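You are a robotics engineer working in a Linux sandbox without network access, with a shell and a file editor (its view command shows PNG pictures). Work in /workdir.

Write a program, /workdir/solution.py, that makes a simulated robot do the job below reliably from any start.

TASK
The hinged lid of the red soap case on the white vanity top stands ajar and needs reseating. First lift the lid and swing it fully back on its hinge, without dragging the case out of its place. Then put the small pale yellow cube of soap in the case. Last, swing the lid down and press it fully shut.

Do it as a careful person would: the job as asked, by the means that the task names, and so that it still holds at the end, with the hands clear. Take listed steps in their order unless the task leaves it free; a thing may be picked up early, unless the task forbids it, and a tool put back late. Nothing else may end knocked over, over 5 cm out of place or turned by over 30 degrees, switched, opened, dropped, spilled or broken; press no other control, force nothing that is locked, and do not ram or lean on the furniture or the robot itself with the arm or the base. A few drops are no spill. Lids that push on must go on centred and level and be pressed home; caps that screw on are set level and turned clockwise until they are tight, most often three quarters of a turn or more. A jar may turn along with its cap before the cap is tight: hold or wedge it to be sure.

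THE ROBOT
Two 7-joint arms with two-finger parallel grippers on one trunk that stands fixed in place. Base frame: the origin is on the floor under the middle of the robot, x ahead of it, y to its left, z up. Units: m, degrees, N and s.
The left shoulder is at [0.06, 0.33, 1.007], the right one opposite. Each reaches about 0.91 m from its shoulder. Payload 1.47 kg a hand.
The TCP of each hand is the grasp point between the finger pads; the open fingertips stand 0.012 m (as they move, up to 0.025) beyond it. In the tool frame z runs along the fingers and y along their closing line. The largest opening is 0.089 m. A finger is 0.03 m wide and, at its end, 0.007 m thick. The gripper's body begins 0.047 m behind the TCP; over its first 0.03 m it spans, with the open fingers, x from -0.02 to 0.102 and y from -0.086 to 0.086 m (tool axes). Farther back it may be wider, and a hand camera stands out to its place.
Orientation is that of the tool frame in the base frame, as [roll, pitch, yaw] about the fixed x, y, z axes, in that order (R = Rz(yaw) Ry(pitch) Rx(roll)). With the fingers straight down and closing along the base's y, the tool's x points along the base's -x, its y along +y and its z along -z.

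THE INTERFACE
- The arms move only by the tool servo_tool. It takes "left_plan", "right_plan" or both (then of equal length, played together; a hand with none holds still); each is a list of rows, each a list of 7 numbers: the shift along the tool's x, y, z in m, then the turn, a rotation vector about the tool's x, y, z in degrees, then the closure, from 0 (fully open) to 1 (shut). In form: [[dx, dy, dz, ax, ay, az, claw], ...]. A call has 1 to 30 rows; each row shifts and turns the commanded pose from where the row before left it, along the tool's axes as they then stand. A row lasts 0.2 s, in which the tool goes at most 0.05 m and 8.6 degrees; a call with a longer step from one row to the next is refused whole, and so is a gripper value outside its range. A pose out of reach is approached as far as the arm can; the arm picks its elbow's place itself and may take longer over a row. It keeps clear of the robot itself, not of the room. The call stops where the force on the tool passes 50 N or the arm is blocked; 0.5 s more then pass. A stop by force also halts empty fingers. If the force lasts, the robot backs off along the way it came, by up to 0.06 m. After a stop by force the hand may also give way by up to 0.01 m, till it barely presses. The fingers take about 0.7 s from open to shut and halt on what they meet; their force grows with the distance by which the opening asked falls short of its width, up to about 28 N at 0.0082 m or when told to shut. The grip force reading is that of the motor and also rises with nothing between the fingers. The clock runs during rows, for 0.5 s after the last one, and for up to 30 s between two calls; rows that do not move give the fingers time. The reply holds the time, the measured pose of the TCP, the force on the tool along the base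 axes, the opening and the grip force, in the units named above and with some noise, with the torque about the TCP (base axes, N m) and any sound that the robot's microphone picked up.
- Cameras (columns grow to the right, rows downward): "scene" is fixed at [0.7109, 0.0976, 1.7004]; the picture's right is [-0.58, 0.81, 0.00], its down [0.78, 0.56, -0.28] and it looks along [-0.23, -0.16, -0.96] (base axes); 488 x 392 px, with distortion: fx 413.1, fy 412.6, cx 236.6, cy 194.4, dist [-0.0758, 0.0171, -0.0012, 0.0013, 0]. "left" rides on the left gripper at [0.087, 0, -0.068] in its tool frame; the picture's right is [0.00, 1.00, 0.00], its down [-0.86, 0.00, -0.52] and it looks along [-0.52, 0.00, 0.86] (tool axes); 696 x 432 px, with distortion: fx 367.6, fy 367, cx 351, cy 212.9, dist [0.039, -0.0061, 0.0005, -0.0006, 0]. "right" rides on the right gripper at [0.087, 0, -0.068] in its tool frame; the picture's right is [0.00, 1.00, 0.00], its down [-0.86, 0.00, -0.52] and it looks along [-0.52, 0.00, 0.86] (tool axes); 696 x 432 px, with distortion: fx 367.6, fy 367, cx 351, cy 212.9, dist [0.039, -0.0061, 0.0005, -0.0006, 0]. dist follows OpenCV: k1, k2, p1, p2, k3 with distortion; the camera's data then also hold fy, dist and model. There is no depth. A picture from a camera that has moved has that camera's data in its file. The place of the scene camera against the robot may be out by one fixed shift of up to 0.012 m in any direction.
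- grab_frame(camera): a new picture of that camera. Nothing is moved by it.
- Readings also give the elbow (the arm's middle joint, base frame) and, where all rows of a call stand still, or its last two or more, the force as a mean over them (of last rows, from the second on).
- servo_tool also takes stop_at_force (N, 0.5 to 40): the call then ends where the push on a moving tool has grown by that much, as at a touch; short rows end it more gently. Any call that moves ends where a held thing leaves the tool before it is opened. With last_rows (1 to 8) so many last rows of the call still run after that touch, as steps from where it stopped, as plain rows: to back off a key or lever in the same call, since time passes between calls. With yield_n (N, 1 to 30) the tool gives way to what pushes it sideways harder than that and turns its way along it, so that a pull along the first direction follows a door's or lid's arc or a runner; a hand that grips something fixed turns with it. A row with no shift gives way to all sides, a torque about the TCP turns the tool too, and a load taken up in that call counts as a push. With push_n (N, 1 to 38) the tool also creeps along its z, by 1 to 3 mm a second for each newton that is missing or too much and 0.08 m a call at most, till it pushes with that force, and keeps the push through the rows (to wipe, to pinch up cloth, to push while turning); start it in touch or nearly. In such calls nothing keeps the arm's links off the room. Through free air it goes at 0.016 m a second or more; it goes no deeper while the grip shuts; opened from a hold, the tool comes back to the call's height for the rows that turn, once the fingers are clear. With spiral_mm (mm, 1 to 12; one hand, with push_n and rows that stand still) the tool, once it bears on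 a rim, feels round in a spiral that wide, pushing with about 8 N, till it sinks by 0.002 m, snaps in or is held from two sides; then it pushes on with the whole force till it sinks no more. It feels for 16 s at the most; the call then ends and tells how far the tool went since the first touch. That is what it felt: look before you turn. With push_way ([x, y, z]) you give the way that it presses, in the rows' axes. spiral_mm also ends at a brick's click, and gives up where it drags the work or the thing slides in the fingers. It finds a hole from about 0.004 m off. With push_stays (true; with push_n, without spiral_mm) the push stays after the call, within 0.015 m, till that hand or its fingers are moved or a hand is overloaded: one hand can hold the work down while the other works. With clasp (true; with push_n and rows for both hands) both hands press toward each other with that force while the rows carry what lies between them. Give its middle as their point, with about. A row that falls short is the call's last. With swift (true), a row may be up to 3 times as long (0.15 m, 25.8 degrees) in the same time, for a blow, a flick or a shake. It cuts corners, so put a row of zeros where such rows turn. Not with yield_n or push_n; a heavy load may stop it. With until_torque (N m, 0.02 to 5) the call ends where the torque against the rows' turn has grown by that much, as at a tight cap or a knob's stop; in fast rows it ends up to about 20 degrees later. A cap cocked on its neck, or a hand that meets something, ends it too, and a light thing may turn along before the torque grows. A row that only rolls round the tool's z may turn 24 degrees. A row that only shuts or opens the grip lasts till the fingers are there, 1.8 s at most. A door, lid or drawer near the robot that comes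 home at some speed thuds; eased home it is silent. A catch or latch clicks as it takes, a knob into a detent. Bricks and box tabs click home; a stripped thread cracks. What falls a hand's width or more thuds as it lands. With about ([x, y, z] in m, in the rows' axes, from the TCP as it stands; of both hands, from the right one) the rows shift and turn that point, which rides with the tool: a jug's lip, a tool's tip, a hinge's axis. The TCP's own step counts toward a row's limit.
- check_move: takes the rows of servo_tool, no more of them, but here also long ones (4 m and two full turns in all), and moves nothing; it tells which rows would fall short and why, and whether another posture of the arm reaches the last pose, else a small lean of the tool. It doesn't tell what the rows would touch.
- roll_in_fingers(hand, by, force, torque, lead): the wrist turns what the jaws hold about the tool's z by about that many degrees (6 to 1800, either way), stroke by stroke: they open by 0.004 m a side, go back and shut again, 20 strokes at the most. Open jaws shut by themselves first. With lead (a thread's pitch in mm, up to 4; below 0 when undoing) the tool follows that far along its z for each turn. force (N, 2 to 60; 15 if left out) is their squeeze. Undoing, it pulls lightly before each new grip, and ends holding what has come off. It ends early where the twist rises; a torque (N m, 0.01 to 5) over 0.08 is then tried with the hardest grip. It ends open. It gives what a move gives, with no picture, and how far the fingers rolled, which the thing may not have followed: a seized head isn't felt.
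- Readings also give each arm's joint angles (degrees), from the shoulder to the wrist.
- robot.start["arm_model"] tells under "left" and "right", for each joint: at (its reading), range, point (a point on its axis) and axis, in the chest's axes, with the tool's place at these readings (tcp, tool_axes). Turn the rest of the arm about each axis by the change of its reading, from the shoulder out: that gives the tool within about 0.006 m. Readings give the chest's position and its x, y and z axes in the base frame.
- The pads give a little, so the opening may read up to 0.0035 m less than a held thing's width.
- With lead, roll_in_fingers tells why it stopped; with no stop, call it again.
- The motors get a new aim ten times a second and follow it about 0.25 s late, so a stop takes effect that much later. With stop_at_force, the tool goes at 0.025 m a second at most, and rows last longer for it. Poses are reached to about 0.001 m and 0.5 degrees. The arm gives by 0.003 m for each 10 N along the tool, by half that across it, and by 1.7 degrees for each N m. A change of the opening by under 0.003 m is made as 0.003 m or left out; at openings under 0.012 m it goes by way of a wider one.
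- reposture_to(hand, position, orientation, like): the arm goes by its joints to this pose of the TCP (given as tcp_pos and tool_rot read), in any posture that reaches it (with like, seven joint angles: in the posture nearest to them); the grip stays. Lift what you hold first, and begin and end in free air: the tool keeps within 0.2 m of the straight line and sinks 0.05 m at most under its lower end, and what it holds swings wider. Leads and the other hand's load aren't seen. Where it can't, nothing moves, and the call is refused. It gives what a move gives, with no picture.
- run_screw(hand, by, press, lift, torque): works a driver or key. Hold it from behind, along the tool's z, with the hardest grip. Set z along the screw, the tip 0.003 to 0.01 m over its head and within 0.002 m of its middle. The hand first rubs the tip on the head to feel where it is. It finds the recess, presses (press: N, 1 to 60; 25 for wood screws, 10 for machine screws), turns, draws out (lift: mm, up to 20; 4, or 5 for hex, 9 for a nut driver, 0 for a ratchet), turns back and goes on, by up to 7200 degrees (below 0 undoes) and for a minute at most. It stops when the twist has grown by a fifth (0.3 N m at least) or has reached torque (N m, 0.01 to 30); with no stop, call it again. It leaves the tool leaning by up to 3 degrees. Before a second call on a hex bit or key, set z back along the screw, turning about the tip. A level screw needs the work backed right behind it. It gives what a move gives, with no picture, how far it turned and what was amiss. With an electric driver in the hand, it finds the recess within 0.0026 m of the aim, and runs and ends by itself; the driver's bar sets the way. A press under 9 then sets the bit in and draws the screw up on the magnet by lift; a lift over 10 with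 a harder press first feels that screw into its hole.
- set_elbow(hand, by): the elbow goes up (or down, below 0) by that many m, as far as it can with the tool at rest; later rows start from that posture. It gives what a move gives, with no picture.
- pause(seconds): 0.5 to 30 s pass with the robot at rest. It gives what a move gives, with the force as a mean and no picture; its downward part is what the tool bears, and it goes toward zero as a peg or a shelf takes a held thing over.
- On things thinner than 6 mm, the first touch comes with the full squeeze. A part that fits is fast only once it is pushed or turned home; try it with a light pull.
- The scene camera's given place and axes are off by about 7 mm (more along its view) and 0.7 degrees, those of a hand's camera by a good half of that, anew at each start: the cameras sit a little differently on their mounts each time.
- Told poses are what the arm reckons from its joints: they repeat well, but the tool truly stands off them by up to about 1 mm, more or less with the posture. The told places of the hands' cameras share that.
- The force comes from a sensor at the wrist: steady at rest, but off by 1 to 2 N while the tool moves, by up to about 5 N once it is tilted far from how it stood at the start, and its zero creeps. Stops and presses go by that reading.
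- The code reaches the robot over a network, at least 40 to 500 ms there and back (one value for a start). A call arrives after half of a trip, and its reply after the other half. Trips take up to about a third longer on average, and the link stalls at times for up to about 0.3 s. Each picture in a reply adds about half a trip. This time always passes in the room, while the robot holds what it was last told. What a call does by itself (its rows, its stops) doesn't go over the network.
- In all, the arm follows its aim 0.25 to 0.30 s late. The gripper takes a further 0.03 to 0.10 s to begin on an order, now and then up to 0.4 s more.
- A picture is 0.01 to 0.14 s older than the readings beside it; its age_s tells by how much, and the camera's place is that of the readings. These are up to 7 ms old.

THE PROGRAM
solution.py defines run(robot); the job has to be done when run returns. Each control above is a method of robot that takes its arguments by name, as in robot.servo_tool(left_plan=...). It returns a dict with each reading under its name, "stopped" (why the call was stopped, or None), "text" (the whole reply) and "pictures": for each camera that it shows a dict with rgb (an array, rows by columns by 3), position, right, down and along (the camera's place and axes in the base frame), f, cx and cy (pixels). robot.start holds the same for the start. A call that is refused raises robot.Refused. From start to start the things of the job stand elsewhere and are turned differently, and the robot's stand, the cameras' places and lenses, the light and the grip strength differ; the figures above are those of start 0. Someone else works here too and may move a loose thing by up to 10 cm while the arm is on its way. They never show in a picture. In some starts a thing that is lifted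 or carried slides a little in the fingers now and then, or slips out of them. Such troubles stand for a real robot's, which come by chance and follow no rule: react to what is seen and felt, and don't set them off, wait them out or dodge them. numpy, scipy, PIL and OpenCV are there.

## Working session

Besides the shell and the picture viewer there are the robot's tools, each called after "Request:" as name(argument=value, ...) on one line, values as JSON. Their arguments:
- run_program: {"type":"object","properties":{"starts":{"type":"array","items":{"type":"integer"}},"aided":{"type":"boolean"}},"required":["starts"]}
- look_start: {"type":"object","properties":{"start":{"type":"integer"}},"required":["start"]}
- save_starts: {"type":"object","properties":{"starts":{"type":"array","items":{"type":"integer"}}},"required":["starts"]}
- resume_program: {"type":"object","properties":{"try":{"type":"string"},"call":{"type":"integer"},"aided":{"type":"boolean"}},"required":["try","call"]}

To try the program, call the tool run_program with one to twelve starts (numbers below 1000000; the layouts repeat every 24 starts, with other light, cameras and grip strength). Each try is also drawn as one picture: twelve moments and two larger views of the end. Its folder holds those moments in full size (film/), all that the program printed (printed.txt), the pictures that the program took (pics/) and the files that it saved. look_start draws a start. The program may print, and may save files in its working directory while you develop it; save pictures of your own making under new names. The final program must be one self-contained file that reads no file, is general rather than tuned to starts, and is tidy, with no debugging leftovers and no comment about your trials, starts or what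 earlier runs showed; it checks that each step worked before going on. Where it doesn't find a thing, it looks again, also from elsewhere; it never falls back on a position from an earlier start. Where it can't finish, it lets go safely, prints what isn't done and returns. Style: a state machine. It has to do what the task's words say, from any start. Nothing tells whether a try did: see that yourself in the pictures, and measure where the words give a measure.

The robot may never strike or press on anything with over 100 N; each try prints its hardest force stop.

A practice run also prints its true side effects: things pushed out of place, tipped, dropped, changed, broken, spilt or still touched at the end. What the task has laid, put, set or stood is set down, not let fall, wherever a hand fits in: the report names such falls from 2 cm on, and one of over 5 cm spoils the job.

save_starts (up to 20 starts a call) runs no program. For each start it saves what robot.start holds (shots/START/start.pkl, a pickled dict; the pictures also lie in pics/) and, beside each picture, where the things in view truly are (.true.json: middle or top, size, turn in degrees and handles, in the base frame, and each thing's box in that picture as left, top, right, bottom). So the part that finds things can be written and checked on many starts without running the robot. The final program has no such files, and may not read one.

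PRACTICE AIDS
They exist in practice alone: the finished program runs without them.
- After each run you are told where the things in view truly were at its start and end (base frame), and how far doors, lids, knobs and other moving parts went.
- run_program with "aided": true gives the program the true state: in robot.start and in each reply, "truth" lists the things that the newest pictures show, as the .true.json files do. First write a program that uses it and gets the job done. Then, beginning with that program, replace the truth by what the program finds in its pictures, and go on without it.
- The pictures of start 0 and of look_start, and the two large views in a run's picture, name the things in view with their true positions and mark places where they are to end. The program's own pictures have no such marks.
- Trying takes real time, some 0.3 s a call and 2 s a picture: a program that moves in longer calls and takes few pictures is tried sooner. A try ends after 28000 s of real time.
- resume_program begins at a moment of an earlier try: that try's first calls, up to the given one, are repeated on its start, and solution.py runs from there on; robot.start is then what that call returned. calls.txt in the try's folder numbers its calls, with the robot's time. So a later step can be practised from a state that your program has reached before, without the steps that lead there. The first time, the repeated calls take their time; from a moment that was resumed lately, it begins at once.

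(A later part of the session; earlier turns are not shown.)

```bash
cd /workdir && ls -la . dev && cat dev/p1_base.py
```

```text
.:
total 44
drwxr-xr-x  8 agent agent  4096 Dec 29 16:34 .
drwxr-xr-x 22 root  root   4096 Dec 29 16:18 ..
drwxr-xr-x  2 agent agent  4096 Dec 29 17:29 dev
drwxr-xr-x  2 agent agent  4096 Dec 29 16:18 pics
drwxr-xr-x 31 agent agent  4096 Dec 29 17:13 runs
drwxr-xr-x 26 agent agent  4096 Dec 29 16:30 shots
-rw-r--r--  1 agent agent 10948 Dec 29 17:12 solution.py
drwxr-xr-x  3 agent agent  4096 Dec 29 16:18 start0
drwxr-xr-x  2 agent agent  4096 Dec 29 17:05 view

dev:
total 132
drwxr-xr-x 2 agent agent  4096 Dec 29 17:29 .
drwxr-xr-x 8 agent agent  4096 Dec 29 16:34 ..
-rw-r--r-- 1 agent agent   972 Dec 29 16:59 colours.py
-rw-r--r-- 1 agent agent  1201 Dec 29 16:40 e1.py
-rw-r--r-- 1 agent agent  1960 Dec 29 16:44 e2.py
-rw-r--r-- 1 agent agent  2496 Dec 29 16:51 e3.py
-rw-r--r-- 1 agent agent  2170 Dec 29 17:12 e4.py
-rw-r--r-- 1 agent agent  2453 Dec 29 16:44 explib.py
-rw-r--r-- 1 agent agent  4313 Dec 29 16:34 geofit.py
-rw-r--r-- 1 agent agent  1417 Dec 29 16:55 handview.py
-rw-r--r-- 1 agent agent  1549 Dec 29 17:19 lib.py
-rw-r--r-- 1 agent agent   227 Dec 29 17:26 mkworlds.py
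-rw-r--r-- 1 agent agent  9329 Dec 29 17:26 p1_base.py
-rw-r--r-- 1 agent agent  5225 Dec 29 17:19 p2_things.py
-rw-r--r-- 1 agent agent  9873 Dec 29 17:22 p3_vision.py
-rw-r--r-- 1 agent agent  2605 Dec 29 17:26 p4_room.py
-rw-r--r-- 1 agent agent 12510 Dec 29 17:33 p5_plan.py
-rw-r--r-- 1 agent agent   791 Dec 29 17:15 t_case.py
-rw-r--r-- 1 agent agent  1069 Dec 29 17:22 t_cube.py
-rw-r--r-- 1 agent agent   666 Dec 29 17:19 t_map.py
-rw-r--r-- 1 agent agent   906 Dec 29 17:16 t_ov.py
-rw-r--r-- 1 agent agent  1243 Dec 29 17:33 t_plan.py
-rw-r--r-- 1 agent agent  1197 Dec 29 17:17 t_shape.py
-rw-r--r-- 1 agent agent   445 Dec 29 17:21 t_top.py
from collections import namedtuple

import cv2
import numpy as np
from scipy import ndimage
from scipy.spatial.distance import cdist
from scipy.spatial.transform import Rotation

UP = np.array([0.0, 0.0, 1.0])
SIDES = ("left", "right")

# The robot (m, degrees).
WRIST_BACK, WRIST_OFFSET, ARM_STRETCH, ARM_FOLDED, ROLL_LIMIT = 0.247, 0.076, 0.632, 0.24, 145.0
FULL_OPENING, FINGER_HALF_WIDTH, TIP_THICKNESS = 0.089, 0.0155, 0.006
CAMERA_PLACE = np.array([0.087, 0.0, -0.068])
CAMERA_AIM = np.array([-0.52, 0.0, 0.854])
MOUNT_PLAY = {"left": (0.003, 0.006), "right": (0.003, 0.006), "scene": (0.010, 0.012)}

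# The case and the soap (m, degrees).
CASE_HALF_DEPTH, CASE_HALF_LENGTH, CASE_HEIGHT, CASE_CORNER, CASE_WALL = 0.034, 0.050, 0.032, 0.012, 0.003
LID_LENGTH, LID_THICKNESS, LID_STOP = 0.068, 0.010, 130.0
CUBE_WIDTH, CUBE_HEIGHT = 0.027, 0.024


class Setback(Exception):
    """A step did not work, and may be tried again after a new look."""


# ------------------------------------------------------------------ geometry

def unit(v):
    return v / np.maximum(np.linalg.norm(v, axis=-1, keepdims=True), 1e-9)


def wrap(degrees, period=360.0):
    return (degrees + period / 2) % period - period / 2


def turn(axis, degrees):
    return Rotation.from_euler(axis, degrees, degrees=True).as_matrix()


def tool_frame(heading, tilt, roll=0.0):
    """Fingers leaning from straight down toward a heading; at roll 0 the camera rides on top."""
    return turn("ZYZ", np.stack(np.broadcast_arrays(heading, 180.0 - tilt, 180.0 + roll), -1))


def grid(*axes):
    """Every combination of the values, as one flat array for each axis."""
    return [values.ravel() for values in np.meshgrid(*axes, indexing="ij")]


def line(a, b, step):
    """Evenly spaced points from a (left out) to b."""
    count = max(1, int(np.ceil(np.linalg.norm(b - a) / step)))
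    return a + np.outer(np.arange(1, count + 1) / count, b - a)


# ------------------------------------------------------------------ the arms

def tip_depth(opening):
    """How far the fingertips stand beyond the TCP."""
    return np.sqrt(0.055 ** 2 - (opening / 2 - 0.009) ** 2) - 0.030


def hand_balls(opening):
    """Balls (x, y, z, radius) that cover a hand, in its tool frame; the fingers come first."""
    tip, pad, balls = tip_depth(opening), opening / 2, []
    for y, z, radius in ((0.003, 0.003, 0.003), (0.003, 0.014, 0.003), (0.009, 0.0145, 0.003),
                         (0.006, 0.024, 0.006), (0.006, 0.032, 0.006), (0.007, 0.041, 0.007)):
        reach = FINGER_HALF_WIDTH - radius
        for x in np.linspace(-reach, reach, 5 if radius < 0.005 else 3):
            balls += [(x, s * (pad + y), tip - z, radius) for s in (-1, 1)]
    for s in (-1, 1):
        balls += [(0, s * (pad + y), tip - z, 0.013) for y, z in ((0.012, 0.052), (0.026, 0.064), (0.040, 0.071))]
        balls += [(x, s * 0.045, -0.056, 0.010) for x in (-0.016, 0.016)]
    for z, y, radius in ((-0.072, 0.028, 0.029), (-0.100, 0.024, 0.034), (-0.130, 0.016, 0.039)):
        balls += [(0, s * y, z, radius) for s in (-1, 0, 1)]
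    balls += [(0.094, 0, -0.084, 0.022), (0.070, 0, -0.103, 0.010), (0.053, 0, -0.115, 0.010),
              (-0.043, 0, -0.102, 0.027), (0, 0, -0.168, 0.050), (0, 0, -0.210, 0.048), (0, 0, -0.250, 0.048)]
    return np.array(balls)


FINGER_BALLS = 48


class Arm:
    """One arm: where it is, what it reaches and the room that it takes up."""

    def __init__(self, side, start):
        self.side = side
        self.shoulder = np.add(start["chest position"], start["arm_model"][side]["point"][0])
        self.read(start)
        self.resync()
        self.grip = self.opening

    def read(self, reply):
        self.place = np.array(reply[self.side + "_tcp_pos"])
        self.frame = turn("xyz", reply[self.side + "_tool_rot"])
        self.force = np.array(reply[self.side + "_ft_force"])
        self.opening = reply[self.side + "_opening"]

    def resync(self):
        """Take the measured pose as the commanded one."""
        self.aim = (self.place, self.frame)

    def heading(self, place):
        away = place - self.shoulder
        return np.degrees(np.arctan2(away[..., 1], away[..., 0]))

    def wrist(self, places, frames):
        """The wrist's centre, and the way from the tool's axis to it."""
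        axis = frames[..., 2]
        centre = places - WRIST_BACK * axis
        inward = self.shoulder - centre
        inward = unit(inward - np.sum(inward * axis, -1, keepdims=True) * axis)
        return centre + WRIST_OFFSET * inward, inward

    def spare_reach(self, places, frames):
        """How much further the arm could stretch or fold; below 0 where the pose is not to be had."""
        wrist, inward = self.wrist(places, frames)
        length = np.linalg.norm(wrist - self.shoulder, axis=-1)
        spare = np.minimum(ARM_STRETCH - length, length - ARM_FOLDED)
        rolled = -np.sum(inward * frames[..., 0], -1) < np.cos(np.radians(ROLL_LIMIT))
        return np.where(rolled, -1.0, spare)

    def within_reach(self, place, frame):
        """The place, drawn in toward the shoulder as far as need be."""
        inward = unit((self.shoulder - place) * [1, 1, 0])
        for _ in range(4):
            lack = np.linalg.norm(self.wrist(place, frame)[0] - self.shoulder) - ARM_STRETCH
            place = place + inward * max(lack, 0.0)
        return place

    def balls(self, places, frames, opening):
        """Centres and radii of the balls that cover the hand and the forearm."""
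        hand, wrist = hand_balls(opening), self.wrist(places, frames)[0][..., None, :]
        forearm = wrist + unit(self.shoulder - wrist) * np.array([0.0, 0.08, 0.16])[:, None]
        centres = places[..., None, :] + hand[:, :3] @ np.swapaxes(frames, -1, -2)
        return np.concatenate([centres, forearm], -2), np.r_[hand[:, 3], 0.07, 0.07, 0.07]

    def lean_and_twist(self, place, frame):
        """A frame as a lean from straight down, and the camera's turn from pointing outward."""
        axis = np.cross(-UP, frame[:, 2])
        lean = unit(axis) * np.arccos(np.clip(-frame[2, 2], -1, 1))
        camera = Rotation.from_rotvec(-lean).apply(frame[:, 0])
        heading = self.heading(place)
        return lean, heading + wrap(np.degrees(np.arctan2(camera[1], camera[0])) - heading)

    def route(self, start, goal, height, detour=0.0, haste=1.0):
        """Poses that rise to a height, cross over and sink to the goal, the camera turning round the far side."""
        (lean0, twist0), (lean1, twist1) = self.lean_and_twist(*start), self.lean_and_twist(*goal)
        tops = [np.r_[p[:2], max(p[2], height)] for p in (start[0], goal[0])]
        home = unit((self.shoulder * [1, 1.5, 1] - (tops[0] + tops[1]) / 2) * [1, 1, 0])
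        swing = abs(twist1 - twist0) + np.degrees(np.linalg.norm(lean1 - lean0))
        count = 1 + int(max(np.linalg.norm(tops[1] - tops[0]) + 2 * detour, 0.005 * swing * haste) / 0.035)
        poses = [(p, start[1]) for p in line(start[0], tops[0], 0.03)]
        for t in np.arange(1, count + 1) / count:
            s = min(1.0, t * haste)
            frame = Rotation.from_rotvec(lean0 + s * (lean1 - lean0)).as_matrix()
            place = tops[0] + t * (tops[1] - tops[0]) + home * detour * np.sin(np.pi * t)
            poses.append((place, frame @ tool_frame(twist0 + s * (twist1 - twist0), 0)))
        poses += [(p, goal[1]) for p in line(tops[1], goal[0], 0.03)]
        return [(self.within_reach(p, frame), frame) for p, frame in poses[:-1]] + [goal]

    def rows(self, poses, step):
        """Rows of servo_tool through the poses, each with the pose that it ends at."""
        place, frame = self.aim
        claw, rows = float(np.clip(1 - self.grip / FULL_OPENING, 0, 1)), []
        for next_place, next_frame in poses:
            swing = Rotation.from_matrix(frame.T @ next_frame).as_rotvec(degrees=True)
            count = int(max(1, np.ceil(np.linalg.norm(next_place - place) / step), np.ceil(np.linalg.norm(swing) / 8)))
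            shift, swing = (next_place - place) / count, swing / count
            for _ in range(count):
                row = [float(v) for v in (*(frame.T @ shift), *swing, claw)]
                place, frame = place + shift, frame @ Rotation.from_rotvec(swing, degrees=True).as_matrix()
                rows.append((row, (place, frame)))
        return rows

    def viewpoint(self, target, tilt, roll, floor, veer=0.0):
        """A pose that shows the target with all of the hand above a height, leaning on till it is in reach."""
        hand = hand_balls(FULL_OPENING)
        for lean in np.arange(tilt, 86, 5):
            frame = tool_frame(self.heading(target) + veer, lean, roll)
            sight = unit(frame @ (CAMERA_AIM + [0.08, 0, 0]))
            lowest = np.min((hand[:, :3] - CAMERA_PLACE) @ frame[2] - hand[:, 3])
            camera = target + sight * (floor - lowest - target[2]) / min(sight[2], -0.4)
            place = camera - frame @ CAMERA_PLACE
            if self.spare_reach(place, frame) > 0.01:
                break
        return self.within_reach(place, frame), frame

    def rest(self):
        """A pose back from the vanity, from which the camera overlooks it."""
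        return self.shoulder * [1, 1.1, 1] + [0.35, 0.0, 0.23], tool_frame(-25 * np.sign(self.shoulder[1]), 65)
```

```bash
cd /workdir && cat dev/p2_things.py dev/p3_vision.py
```

```text
# ------------------------------------------------------------------ the things

def rounded_slab(half_x, half_y, flat_z, round_z, fillet):
    """Corners of a slab with rounded upright edges, one face of which has a fillet all round."""
    arc = np.radians(np.concatenate([np.linspace(0, 90, 5) + 90 * k for k in range(4)]))
    middles = np.repeat([(1, 1), (-1, 1), (-1, -1), (1, -1)], 5, 0) * (np.array([half_x, half_y]) - CASE_CORNER)
    inward = np.sign(flat_z - round_z) * fillet
    rings = [(0, flat_z)] + [(fillet * (1 - np.cos(t)), round_z + inward * (1 - np.sin(t))) for t in (0, 0.8, np.pi / 2)]
    return np.vstack([np.c_[middles + (CASE_CORNER - inset) * np.c_[np.cos(arc), np.sin(arc)], np.full(20, z)]
                      for inset, z in rings])


def box_corners(low, high):
    return np.array([(x, y, z) for x in (low[0], high[0]) for y in (low[1], high[1]) for z in (low[2], high[2])])


def box_distance(points, low, high):
    """Distance from a box, below 0 inside it."""
    beyond = np.maximum(np.subtract(low, points), np.subtract(points, high))
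    return np.linalg.norm(np.maximum(beyond, 0), axis=-1) + np.minimum(beyond.max(-1), 0)


class Thing:
    """Something that stands on the vanity. Its pose begins with the middle of its foot and its heading."""

    def __init__(self, pose):
        self.pose = np.array(pose, float)
        self.foot, self.heading = self.pose[:3], self.pose[3]
        self.axes = turn("z", self.heading)

    def world(self, points):
        return self.foot + np.asarray(points) @ self.axes.T

    def local(self, points):
        return (points - self.foot) @ self.axes


class Case(Thing):
    """The soap case: x toward its front, y along the hinge. The pose ends with the lid's angle."""

    SEEN_WIDTH = 0.088
    HINGE = np.array([-CASE_HALF_DEPTH, 0.0, 0.033])
    TAB = ((LID_LENGTH - 0.005, -0.012, 0.0), (LID_LENGTH + 0.006, 0.012, 0.004))
    TUB_CORNERS = rounded_slab(CASE_HALF_DEPTH, CASE_HALF_LENGTH, CASE_HEIGHT, 0.0, 0.008)
    LID_CORNERS = rounded_slab(CASE_HALF_DEPTH, CASE_HALF_LENGTH, 0.003, LID_THICKNESS, 0.003) + [CASE_HALF_DEPTH, 0, 0]

    @property
    def lid(self):
        return self.pose[4]

    @property
    def middle(self):
        return self.foot + 0.025 * UP

    def lid_axes(self, angle):
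        """Columns: away from the hinge, along it, and out of the lid's top."""
        return self.axes @ turn("y", -angle)

    def on_lid(self, points, angle):
        return self.world(self.HINGE) + np.asarray(points) @ self.lid_axes(angle).T

    def parts(self):
        return [self.world(self.TUB_CORNERS), self.on_lid(self.LID_CORNERS, self.lid),
                self.on_lid(box_corners(*self.TAB), self.lid)]

    @staticmethod
    def beyond_rim(local):
        """How far points in the case's own axes lie outside its outline, seen from above."""
        core = np.array([CASE_HALF_DEPTH, CASE_HALF_LENGTH]) - CASE_CORNER
        return box_distance(local[..., :2], -core, core) - CASE_CORNER

    def wall_distance(self, points):
        local = self.local(points)
        across = np.abs(self.beyond_rim(local) + CASE_WALL / 2) - CASE_WALL / 2
        return np.hypot(np.maximum(across, 0), np.maximum(local[..., 2] - CASE_HEIGHT, 0))

    def lid_distance(self, points, angle):
        local = (points - self.world(self.HINGE)) @ self.lid_axes(angle)
        slab = box_distance(local, (0, -CASE_HALF_LENGTH, 0), (LID_LENGTH, CASE_HALF_LENGTH, LID_THICKNESS))
        return np.minimum(slab, box_distance(local, *self.TAB))

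    def distance(self, points):
        return np.minimum(self.wall_distance(points), self.lid_distance(points, self.lid))

    def holds(self, points):
        """Which points lie in it or so close that no picture tells them from it."""
        local = self.local(points)
        return (self.beyond_rim(local) < 0.012) & (local[..., 2] < 0.09) | (self.lid_distance(points, self.lid) < 0.012)

    @staticmethod
    def paint(view):
        """Which pixels are red, and a shade that rises from there to the vanity top."""
        red, green, blue = np.moveaxis(view.rgb, -1, 0)
        rest = np.maximum(green, blue)
        mask = (red > 1.55 * rest + 6) & (np.abs(green - blue) < 0.25 * (red - rest) + 4)
        return mask, (rest - red) / 15


class Cube(Thing):
    """The cube of soap."""

    SEEN_WIDTH = 0.033
    BOX = ((-CUBE_WIDTH / 2, -CUBE_WIDTH / 2, 0.0), (CUBE_WIDTH / 2, CUBE_WIDTH / 2, CUBE_HEIGHT))

    @property
    def middle(self):
        return self.foot + CUBE_HEIGHT / 2 * UP

    def parts(self):
        return [self.world(box_corners(*self.BOX))]

    def distance(self, points):
        return box_distance(self.local(points), *self.BOX)

    def holds(self, points):
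        return self.distance(points) < 0.016

    @staticmethod
    def paint(view):
        """Which pixels are pale yellow, and a shade that rises from there to the vanity top."""
        red, green, blue = np.moveaxis(cv2.GaussianBlur(view.rgb, (0, 0), 0.8) / view.white, -1, 0)
        whiteness = blue / ((red + green) / 2 + 0.03)
        mask = (whiteness > 0.55) & (whiteness < 0.865) & (np.abs(red - green) < 0.16 * green) & (green > 0.3)
        return mask, whiteness / 0.06


# ------------------------------------------------------------------ seeing


class View:
    """A picture freed of distortion. `mount` is the shift and turn by which its camera sits off."""

    def __init__(self, camera, picture, mount):
        self.camera, self.mount = camera, mount
        self.position = np.array(picture["position"], float)
        self.axes = np.array([picture[name] for name in ("right", "down", "along")], float)
        self.focal = np.array([picture["f"], picture.get("fy", picture["f"])], float)
        self.centre = np.array([picture["cx"], picture["cy"]], float)
        lens = np.r_[np.c_[np.diag(self.focal), self.centre], [UP]]
        rgb = cv2.undistort(np.asarray(picture["rgb"], np.float32), lens, np.array(picture.get("dist", np.zeros(5))))
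        self.rgb = cv2.GaussianBlur(rgb, (0, 0), 0.6)
        self.white = self._white()
        self.greyness = (self.rgb / self.white).min(2) / ((self.rgb / self.white).max(2) + 0.15)

    def _white(self):
        """The colour of the vanity top: that of the brighter and greyer pixels."""
        pixels = self.rgb[::4, ::4].reshape(-1, 3) + 1
        pixels = pixels[pixels.min(1) >= np.percentile(pixels.min(1), 60)]
        tint = pixels[:, 2] / pixels[:, 1]
        return np.median(pixels[tint >= np.percentile(tint, 30)], 0)

    def depth(self, points):
        return (points - self.position) @ self.axes[2]

    def project(self, points, nudge=0.0):
        mount = self.mount + nudge
        local = (points - self.position) @ self.axes.T - mount[:3]
        local = local + np.cross(local, mount[3:])
        return self.centre + self.focal * local[..., :2] / np.maximum(local[..., 2:], 1e-3)

    def ray(self, pixel):
        local = np.r_[(pixel - self.centre) / self.focal, 1.0]
        return self.position + self.mount[:3] @ self.axes, unit((local - np.cross(local, self.mount[3:])) @ self.axes)

    def sample(self, layer, points):
        """What a layer of the picture holds where the points show; 0 outside the picture."""
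        column, row = np.moveaxis(np.rint(self.project(points)).astype(int), -1, 0)
        inside = (column >= 0) & (column < layer.shape[1]) & (row >= 0) & (row < layer.shape[0])
        return np.where(inside, layer[row * inside, column * inside], 0)

    def bare_top(self, top):
        """The pixels that show wide, even stretches of white, such as the vanity top at its height."""
        light = np.log(cv2.GaussianBlur(self.rgb / self.white, (0, 0), 1.3) + 0.08)
        tint = np.abs(light - light.mean(2, keepdims=True)).max(2)
        ridges = np.abs(cv2.Laplacian(light, cv2.CV_32F, ksize=3).mean(2))
        slopes = np.hypot(*np.gradient(light.mean(2)))
        even = (tint < 0.075) & (light.mean(2) > -0.9) & (slopes < 0.02) & (ridges < 0.012 + 4 * np.median(ridges))
        disc = cv2.getStructuringElement(cv2.MORPH_ELLIPSE, (9, 9))
        labels = cv2.connectedComponents(cv2.erode(even.astype(np.uint8), disc), connectivity=4)[1]
        rows, columns = np.indices(even.shape)
        fall = -(np.dstack([columns, rows]) - self.centre) / self.focal @ self.axes[:2, 2] - self.axes[2, 2]
        ground = ((self.position[2] - top) / self.focal[0]) ** 2 / np.maximum(fall, 0.3) ** 3
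        wide = np.bincount(labels.ravel(), ground.ravel()) > 0.004
        return cv2.dilate((wide[labels] & (labels > 0)).astype(np.uint8), disc) > 0

    def silhouette(self, thing):
        mask = np.zeros(self.rgb.shape[:2], np.uint8)
        for part in thing.parts():
            if self.depth(part).min() > 0.02:
                cv2.fillConvexPoly(mask, cv2.convexHull(np.rint(self.project(part)).astype(np.int32)), 1)
        return mask > 0


class Patch:
    """A patch of a thing's colour in one view."""

    def __init__(self, view, contour, shade):
        self.view, self.contour, self.shade = view, contour[:, 0].astype(float), shade
        moments = cv2.moments(contour)
        self.origin, self.sight = view.ray(np.array([moments["m10"], moments["m01"]]) / moments["m00"])
        self.spread = np.sqrt(moments["m00"]) / view.focal[0] * (self.sight @ view.axes[2]) ** 1.5

    @classmethod
    def all_in(cls, views, kind):
        patches = []
        for view in views:
            mask, shade = kind.paint(view)
            mask = cv2.morphologyEx(mask.astype(np.uint8), cv2.MORPH_CLOSE, np.ones((3, 3)))
            mask = cv2.morphologyEx(mask, cv2.MORPH_OPEN, np.ones((3, 3)))
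            contours = cv2.findContours(mask, cv2.RETR_EXTERNAL, cv2.CHAIN_APPROX_NONE)[0]
            patches += [cls(view, contour, shade) for contour in contours if cv2.contourArea(contour) > 50]
        return patches

    def could_be(self, kind, point):
        """Whether it lies where, and is as large as, such a thing at that point would show."""
        reach = (point - self.origin) @ self.sight
        off = np.linalg.norm(self.origin + reach * self.sight - point)
        return off < 0.4 * kind.SEEN_WIDTH + 0.015 * reach and 0.6 < self.spread * reach / kind.SEEN_WIDTH < 1.45

    def outline(self):
        """Where it borders on the vanity top, to a fraction of a pixel."""
        smooth = ndimage.gaussian_filter1d(self.contour, 2, axis=0, mode="wrap")
        outward = unit(np.roll(smooth, -1, 0) - np.roll(smooth, 1, 0))[:, ::-1] * [-1, 1]
        steps = np.arange(-3.5, 4.6, 0.5)
        across = smooth[:, None] + outward[:, None] * steps[:, None]
        shade = ndimage.map_coordinates(self.shade, [across[..., 1], across[..., 0]], order=1)
        rise = np.gradient(shade, axis=1)
        rise = np.maximum(rise - 0.5 * rise.max(1, keepdims=True), 0) + 1e-9
        points = smooth + outward * (rise @ steps / rise.sum(1) + 0.6)[:, None]
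        beyond = ndimage.map_coordinates(self.view.greyness, [across[:, -1, 1], across[:, -1, 0]], order=1)
        points = points[(shade[:, -2:].mean(1) - shade[:, :2].mean(1) > 1) & (beyond > 0.55)]
        return points[::1 + len(points) // 150]


def crossing(patches):
    """The point nearest to the patches' lines of sight."""
    across = [np.eye(3) - np.outer(patch.sight, patch.sight) for patch in patches]
    return np.linalg.solve(sum(across) + 1e-9 * np.eye(3), sum(a @ p.origin for a, p in zip(across, patches)))


def showing(patches, kind, point):
    """Of each view, the largest patch that could be such a thing at that point."""
    fitting = sorted((p for p in patches if p.could_be(kind, point)), key=lambda p: p.spread)
    return list({patch.view: patch for patch in fitting}.values())


Fit = namedtuple("Fit", "thing explained doubt mount_changes")


def misfit(pixels, sizes, points):
    """For outline points: their distance from the projected parts, and the edge that is nearest."""
    found, first = [], 0
    for size in sizes:
        start = first + cv2.convexHull(pixels[first:first + size].astype(np.float32), returnPoints=False)[:, 0]
        end, first = np.roll(start, -1), first + size
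        normals = unit(pixels[end] - pixels[start])[:, ::-1] * [1, -1]
        distances = points @ normals.T - np.sum(pixels[start] * normals, 1)
        edge = distances.argmax(1)
        found.append(np.c_[distances.max(1), start[edge], end[edge], normals[edge]])
    found = np.array(found)
    found = found[found[..., 0].argmin(0), np.arange(len(points))]
    start, end = found[:, 1].astype(int), found[:, 2].astype(int)
    edge = pixels[end] - pixels[start]
    share = np.clip(np.sum((points - pixels[start]) * edge, 1) / (np.sum(edge * edge, 1) + 1e-9), 0, 1)
    return found[:, 0], start, end, share, found[:, 3:]


def fit(guess, outlines, leeway, calibrate=False, rounds=10):
    """Move a thing, within its leeway, till its silhouettes lie on the outlines, each a view and its points.

    With `calibrate` the cameras' mounts may give too.
    """
    kind, count = type(guess), len(guess.pose)
    mounts = {view.camera: view.mount for view, _ in outlines if calibrate}
    slots = {camera: slice(count + 6 * k, count + 6 * k + 6) for k, camera in enumerate(mounts)}
    stiffness = np.concatenate([leeway] + [np.repeat(MOUNT_PLAY[camera], 3) for camera in mounts]) ** -2.0
    spent = np.concatenate([np.zeros(count), *mounts.values()])
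    change, step = np.zeros(len(spent)), 1e-5
    for tolerance in np.geomspace(8.0, 1.0, rounds):
        pose = guess.pose + change[:count]
        parts = kind(pose).parts()
        corners, sizes = np.vstack(parts), [len(part) for part in parts]
        moved = np.array([np.vstack(kind(pose + nudge).parts()) for nudge in step * np.eye(count)])
        normal, pull, misses = np.diag(stiffness), -stiffness * (spent + change), []
        for view, points in outlines:
            nudge = change[slots[view.camera]] if calibrate else 0.0
            pixels = view.project(corners, nudge)
            miss, start, end, share, normals = misfit(pixels, sizes, points)
            rates = np.zeros((len(change), *pixels.shape))
            rates[:count] = view.project(moved, nudge) - pixels
            if calibrate:
                rates[slots[view.camera]] = [view.project(corners, nudge + d) - pixels for d in step * np.eye(6)]
            slope = np.sum((rates[:, start] + share[:, None] * (rates[:, end] - rates[:, start])) * normals, -1) / step
            weight = 8 / len(points) / (1 + (miss / tolerance) ** 2)
            normal += (slope * weight) @ slope.T
            pull += (slope * weight) @ miss
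            misses.append(miss)
        change += np.linalg.solve(normal, pull)
    return Fit(kind(guess.pose + change[:count]), np.mean(np.exp(-(np.concatenate(misses) / 2.0) ** 2)),
               np.sqrt(np.diag(np.linalg.inv(normal)))[:count], {c: change[slot] for c, slot in slots.items()})


def outlines_of(patches):
    traced = [(patch.view, patch.outline()) for patch in patches]
    return [(view, points) for view, points in traced if len(points) >= 15]
```

```bash
cd /workdir && cat dev/p4_room.py dev/p5_plan.py
```

```text
class Clutter:
    """The room that other things take up: all that no picture shows to be free."""

    CELL, TALLEST = 0.006, 0.27

    def __init__(self, top):
        self.top, self.origin = top, np.array([0.36, -0.66, top])
        shape = np.ceil(np.array([0.66, 1.32, self.TALLEST]) / self.CELL).astype(int)
        self.cells = (self.origin + self.CELL * np.moveaxis(np.indices(shape), 0, -1)).astype(np.float32)
        self.free = np.zeros(shape, bool)
        self.looks, self.bare = np.zeros(shape[:2]), np.zeros(shape[:2])
        self.room = None

    def add(self, view, things):
        """Clear what the view sees through on the way to the bare top or to one of the things."""
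        bare = view.bare_top(self.top)
        self.looks += view.sample(view.rgb.max(2) > 0.2 * view.white.max(), self.cells[:, :, 0])
        self.bare += view.sample(bare, self.cells[:, :, 0])
        sight = np.where(bare, np.inf, 0.0)
        for thing in things:
            shown = ndimage.binary_dilation(thing.paint(view)[0] & view.silhouette(thing), iterations=5)
            sight[shown & ~bare] = view.depth(thing.middle)
        unknown = ~self.free
        depth = view.depth(self.cells[unknown])
        self.free[unknown] = (depth > 0.02) & (depth < view.sample(sight, self.cells[unknown]))

    def settle(self, things):
        """Keep what stands on the vanity, other than the things, and measure the room round it."""
        labels, _ = ndimage.label(ndimage.binary_opening((self.bare > 0.6 * self.looks) & (self.bare > 1), iterations=2))
        widest = labels == 1 + np.bincount(labels.ravel(), minlength=2)[1:].argmax()
        front = np.percentile([row.argmax() for row in widest.T if row.any()] or [0], 25)
        taken = ~self.free
        taken[:int(front)] = False
        for thing in things:
            taken[taken] = ~thing.holds(self.cells[taken])
        taken &= ndimage.binary_dilation(taken[:, :, 1], iterations=3)[..., None]
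        for level in range(1, taken.shape[2]):
            taken[:, :, level] &= ndimage.binary_dilation(ndimage.binary_opening(taken[:, :, level - 1], np.ones((2, 2))))
        self.taken = taken
        self.room = ndimage.distance_transform_edt(~self.taken, self.CELL)

    def distance(self, points):
        """How far points are from the clutter."""
        index = (points - self.origin) / self.CELL
        inside = np.clip(index, 0, np.array(self.room.shape) - 1)
        room = ndimage.map_coordinates(self.room, np.moveaxis(inside, -1, 0), order=1)
        return np.hypot(room, self.CELL * np.linalg.norm(index - inside, axis=-1))


# ------------------------------------------------------------------ planning

Action = namedtuple("Action", "cost arm frame places opening", defaults=[0.0])
"""One hand's part in a step: it keeps its frame, and goes through the places."""

HOVER = 0.07
LANDING = 0.007
GRIP_OPENING, RELEASE_OPENING = 0.047, 0.034


def strain(margin, ample):
    """0 while a margin is ample, rising to 1 as it runs out, and endless once it is gone."""
    return np.where(margin < 0, np.inf, np.maximum(1 - margin / ample, 0) ** 2)


def cheapest(cost, count):
    order = np.argsort(cost)[:count]
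    return order[np.isfinite(cost[order])]


def way_in(places, frames):
    """Places on the way to these: down from above, and then along the fingers."""
    back = -HOVER * frames[..., 2]
    return np.stack([places + back + 0.04 * UP, places + back, places + back / 2], -2)


def tip_toward(frames, direction, opening=0.0):
    """From the TCP to the part of the fingertips' end that stands out furthest in a direction."""
    leads = np.sum(frames[..., :2] * np.asarray(direction)[..., None], -2)
    local = np.clip(leads * 10, -1, 1) * [FINGER_HALF_WIDTH, TIP_THICKNESS]
    return np.sum(frames[..., :2] * local[..., None, :], -1) + tip_depth(opening) * frames[..., 2]


class Planner:
    """Finds ways for the hands that are in reach and keep clear of everything else."""

    def __init__(self, arms, case, cube, clutter):
        self.arms, self.case, self.cube, self.clutter = arms, case, cube, clutter

    def reach_cost(self, arm, places, frames):
        return strain(arm.spare_reach(places, frames[:, None]).min(1), 0.04)

    def room_cost(self, centres, radii, others):
        """For balls by (choice, pose, ball): how close they come to the clutter, the top and other things."""
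        cost = 2 * strain((self.clutter.distance(centres) - radii).min((1, 2)), 0.025)
        cost += strain((centres[..., 2] - radii - self.case.foot[2])[..., FINGER_BALLS:].min((1, 2)) - 0.005, 0.015)
        for thing in filter(None, others):
            cost += strain((thing.distance(centres) - radii).min((1, 2)) - 0.001, 0.010)
        return cost

    def holds(self, arm, lid_low):
        """Ways to pin the case down, with a long edge of the shut fingertips across its rim."""
        case = self.case
        rim = np.array([(0.0325, 0.024), (0.0325, 0.036), (0.0295, 0.0455), (0.020, 0.0485), (0.010, 0.0485)])
        slides = np.array([-0.010, -0.007, -0.003, 0.003, 0.007, 0.010])
        heading, tilt, roll, pitch, side, spot, slide = grid(np.arange(0, 360, 15), (12, 25, 37, 48), (-90, 90),
                                                             (-15, 0, 15), (-1, 1), range(len(rim)), slides)
        frames = tool_frame(heading, tilt, roll) @ turn("y", pitch)
        middles = case.world(np.c_[rim[spot, 0], rim[spot, 1] * side, np.full(len(spot), CASE_HEIGHT)])
        middles += slide[:, None] * frames[..., 0]
        edges = case.local(middles[:, None] + np.linspace(-0.015, 0.015, 13)[:, None] * frames[:, None, :, 0])
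        beyond = case.beyond_rim(edges)
        across = np.minimum(-0.001 - beyond.min(1), beyond.max(1) + 0.002)
        sunk = CASE_HEIGHT - np.where(np.abs(beyond + CASE_WALL / 2) < 0.002, edges[..., 2], CASE_HEIGHT).min(1)
        lower_side = -np.sign(frames[:, 2, 1:2]) * TIP_THICKNESS * frames[..., 1]
        touch = middles + sunk[:, None] * UP - lower_side - tip_depth(0.0) * frames[..., 2]
        above = touch + LANDING * UP
        places = np.concatenate([way_in(above, frames), above[:, None], touch[:, None]], 1)
        cost = 2 * strain(across - 0.0025, 0.005) + self.reach_cost(arm, places[:, 2:], frames)
        cost += (tilt / 130) ** 2 + (pitch / 35) ** 2
        lid = np.full(len(cost), -1.0)
        able = np.isfinite(cost)
        centres, radii = arm.balls(places[able, 2:4], frames[able, None], 0.0)
        lid[able] = (case.lid_distance(centres, case.lid) - radii).min((1, 2))
        able = lid > 0.001
        centres, radii = arm.balls(places[able], frames[able, None], 0.0)
        swept = [case.lid_distance(centres[:, -1], angle) for angle in np.linspace(lid_low, LID_STOP, 7)]
        lid[able] = np.minimum(lid[able], (np.min(swept, 0) - radii).min(1))
        cost += 2 * strain(lid - 0.001, 0.006)
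        able = np.isfinite(cost)
        cost[able] += self.room_cost(*arm.balls(places[able], frames[able, None], 0.0), [self.cube])
        alike = cost.reshape(-1, len(slides) * len(rim))
        best = alike.argmin(1) + np.arange(len(alike)) * alike.shape[1]
        return [Action(cost[k], arm, frames[k], places[k]) for k in best[cheapest(cost[best], 200)]]

    def swings(self, arm, angles, opening):
        """Ways to push the lid through the angles: with the side of the shut fingers, or the pad of an open one."""
        case, way = self.case, np.sign(angles[-1] - angles[0])
        pitch, lean, roll, along, gap = grid(np.arange(-20, 51, 10) if way > 0 else np.arange(-35, 36, 10),
                                             np.arange(-45, 46, 15), (-90, 90) if opening else (0, 180),
                                             (-0.033, 0.0, 0.033), (0.007, 0.012))
        upright = tool_frame(case.heading + 180, pitch)
        down, push = upright[..., 2], way * upright[..., 0]
        frames = upright @ turn("XZ", np.c_[lean, roll])
        nose = tip_toward(frames, push + down, opening) - push * (TIP_THICKNESS + opening / 2) * bool(opening)
        edge = np.array([LID_LENGTH, 0, LID_THICKNESS * (way < 0)]) + np.outer(along, (0, 1, 0))
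        path = []
        for angle in angles:
            outward = case.lid_axes(angle)[:, 0]
            facing = np.minimum(push @ outward, 0)[:, None]
            overlap = (0.012 + 0.009 * facing ** 2) * np.where(facing < 0, down, -outward)
            path.append(case.on_lid(edge, angle) + overlap - nose)
        before = path[0] - push * gap[:, None]
        after = path[-1] - 0.014 * way * case.lid_axes(angles[-1])[:, 2]
        places = np.concatenate([way_in(before, frames), np.stack([before, *path, after], 1),
                                 way_in(after, frames)[:, ::-1]], 1)
        leverage = np.sqrt(1 - np.minimum(push @ case.lid_axes(angles[0])[:, 0], 0) ** 2)
        cost = 2 * strain(leverage - 0.2, 0.45) + self.reach_cost(arm, places[:, 2:-2], frames) + (lean / 110) ** 2
        able = np.isfinite(cost)
        centres, radii = arm.balls(places[able], frames[able, None], opening)
        lids = [angles[0]] * 4 + list(angles) + [angles[-1]] * 4
        lid = np.stack([case.lid_distance(centres[:, k], angle) for k, angle in enumerate(lids)], 1) - radii
        ahead = np.sum((centres[:, 4, :FINGER_BALLS] - (path[0] + nose)[able, None]) * push[able, None], -1)
        lid[:, 4:-4, :FINGER_BALLS] += (ahead < 0.01)[:, None]
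        cost[able] += strain(lid.min((1, 2)) - 0.003, 0.007) + self.room_cost(centres, radii, [self.cube])
        cost[able] += strain((case.wall_distance(centres) - radii).min((1, 2)) - 0.002, 0.006)
        best = cost.reshape(-1, 2).argmin(1) + np.arange(0, len(cost), 2)
        return [Action(cost[k], arm, frames[k], places[k], opening) for k in best[cheapest(cost[best], 50)]]

    def hold_and_swing(self, angles):
        """Pairs of a hold and a swing that leave each other room, the best first."""
        pairs = []
        for holder, swinger in (self.arms, self.arms[::-1]):
            holds = self.holds(holder, min(angles) - 2)
            if not holds:
                continue
            held, radii = holder.balls(np.array([h.places[-1] for h in holds]), np.array([h.frame for h in holds]), 0.0)
            some = np.r_[0:FINGER_BALLS:5, FINGER_BALLS:len(radii)]
            held, radii = held[:, some].reshape(-1, 3), radii[some]
            for swing in self.swings(swinger, angles, 0.0) + self.swings(swinger, angles, FULL_OPENING):
                swept = swinger.balls(swing.places[1::2], swing.frame, swing.opening)[0][:, some]
                gaps = cdist(held, swept.reshape(-1, 3)).reshape(len(holds), len(radii), -1, len(radii)).min(2)
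                gaps = (gaps - radii - radii[:, None]).min((1, 2))
                cost = swing.cost + np.array([h.cost for h in holds]) + 2 * strain(gaps - 0.005, 0.035)
                pairs += [(cost[k], holds[k], swing, gaps[k]) for k in cheapest(cost, 2)]
        return [pair for pair in sorted(pairs, key=lambda pair: pair[0])]

    def presses(self):
        """Ways to ease the lid down with the shut fingertips on its top, near the front; the best first."""
        case, found = self.case, []
        heading, tilt, roll = grid(np.arange(0, 360, 15), (0, 10, 20, 30, 40), (-90, 0, 90, 180))
        frames, path = tool_frame(heading, tilt, roll), []
        angles = np.linspace(case.lid + 14, 7, 6)
        for angle in angles:
            normal = case.lid_axes(angle)[:, 2]
            stands_out = (tip_toward(frames, -normal) - tip_toward(frames, -UP)) @ normal
            path.append(case.on_lid((0.056, 0, LID_THICKNESS), angle) - tip_toward(frames, -UP) - stands_out[:, None] * normal)
        places = np.concatenate([way_in(path[0], frames), np.stack(path, 1)], 1)
        overhang = np.where(tilt == 0, np.abs(frames[..., 0] @ case.axes[:, 0]), 0)
        for arm in self.arms:
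            centres, radii = arm.balls(places, frames[:, None], 0.0)
            lid = np.min([case.lid_distance(centres[:, k], min(angle, case.lid)) for k, angle in enumerate([90] * 3 + list(angles))], 0)
            cost = self.reach_cost(arm, places[:, 2:], frames) + self.room_cost(centres, radii, []) + (tilt / 60) ** 2
            cost += strain((lid - radii)[:, FINGER_BALLS:].min(1) - 0.002, 0.015) + 0.3 * overhang
            found += [Action(cost[k], arm, frames[k], places[k]) for k in cheapest(cost, 10)]
        return sorted(found, key=lambda action: action.cost)

    def picks(self, arm):
        """Ways to take the cube by two of its sides."""
        cube = self.cube
        heading, tilt = grid(cube.heading + np.arange(0, 360, 90), np.arange(-45, 46, 7.5))
        frames = tool_frame(heading, tilt)
        tip_height = np.maximum(0.008, 0.005 + FINGER_HALF_WIDTH * np.abs(np.sin(np.radians(tilt))))
        past_middle = (CUBE_HEIGHT / 2 - tip_height) / np.cos(np.radians(tilt))
        grasp = cube.middle + (past_middle - tip_depth(CUBE_WIDTH))[:, None] * frames[..., 2]
        near = grasp - 0.032 * frames[..., 2]
        places = np.concatenate([way_in(near, frames), near[:, None], grasp[:, None]], 1)
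        cost = self.reach_cost(arm, places[:, 2:], frames) + (tilt / 70) ** 2
        cost += self.room_cost(*arm.balls(places, frames[:, None], GRIP_OPENING), [self.case])
        return [Action(cost[k], arm, frames[k], places[k]) for k in cheapest(cost, 30)]

    def puts(self, arm, frame, offset):
        """Ways to set the cube down in the case; it was taken in that frame, its foot at that offset from the TCP."""
        case = self.case
        swivel, tip, front, along = grid(np.arange(0, 360, 15), (-15, 0, 15), (-0.011, -0.005, 0, 0.005, 0.011), (-0.022, -0.011, 0, 0.011, 0.022))
        turns = turn("z", swivel) @ Rotation.from_rotvec(np.outer(tip, frame[:, 1]), degrees=True).as_matrix()
        frames = turns @ frame
        feet = case.world(np.c_[front, along, CASE_WALL + CUBE_WIDTH / 2 * np.sin(np.radians(np.abs(tip)))])
        corners = feet[:, None] + (self.cube.parts()[0] - self.cube.foot) @ np.swapaxes(turns, 1, 2)
        inside = -CASE_WALL - case.beyond_rim(case.local(corners)).max(1)
        places = (feet - turns @ offset)[:, None] + np.outer((0.08, 0.045, 0.02, 0.0), UP)
        cost = strain(inside - 0.002, 0.008) + self.reach_cost(arm, places, frames) + (tip / 20) ** 2
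        able = np.isfinite(cost)
        cost[able] += self.room_cost(*arm.balls(places[able], frames[able, None], RELEASE_OPENING), [case])
        return [Action(cost[k], arm, frames[k], places[k]) for k in cheapest(cost, 3)]

    def pick_and_put(self):
        """Pairs of a pick and a put, the best first."""
        pairs = []
        for pick in sorted((pick for arm in self.arms for pick in self.picks(arm)), key=lambda pick: pick.cost):
            if len(pairs) >= 6 and pick.cost > min(pair[0] for pair in pairs):
                break
            puts = self.puts(pick.arm, pick.frame, self.cube.foot - pick.places[-1])
            pairs += [(pick.cost + put.cost, pick, put) for put in puts[:1]]
        return [pair for pair in sorted(pairs, key=lambda pair: pair[0])]
```

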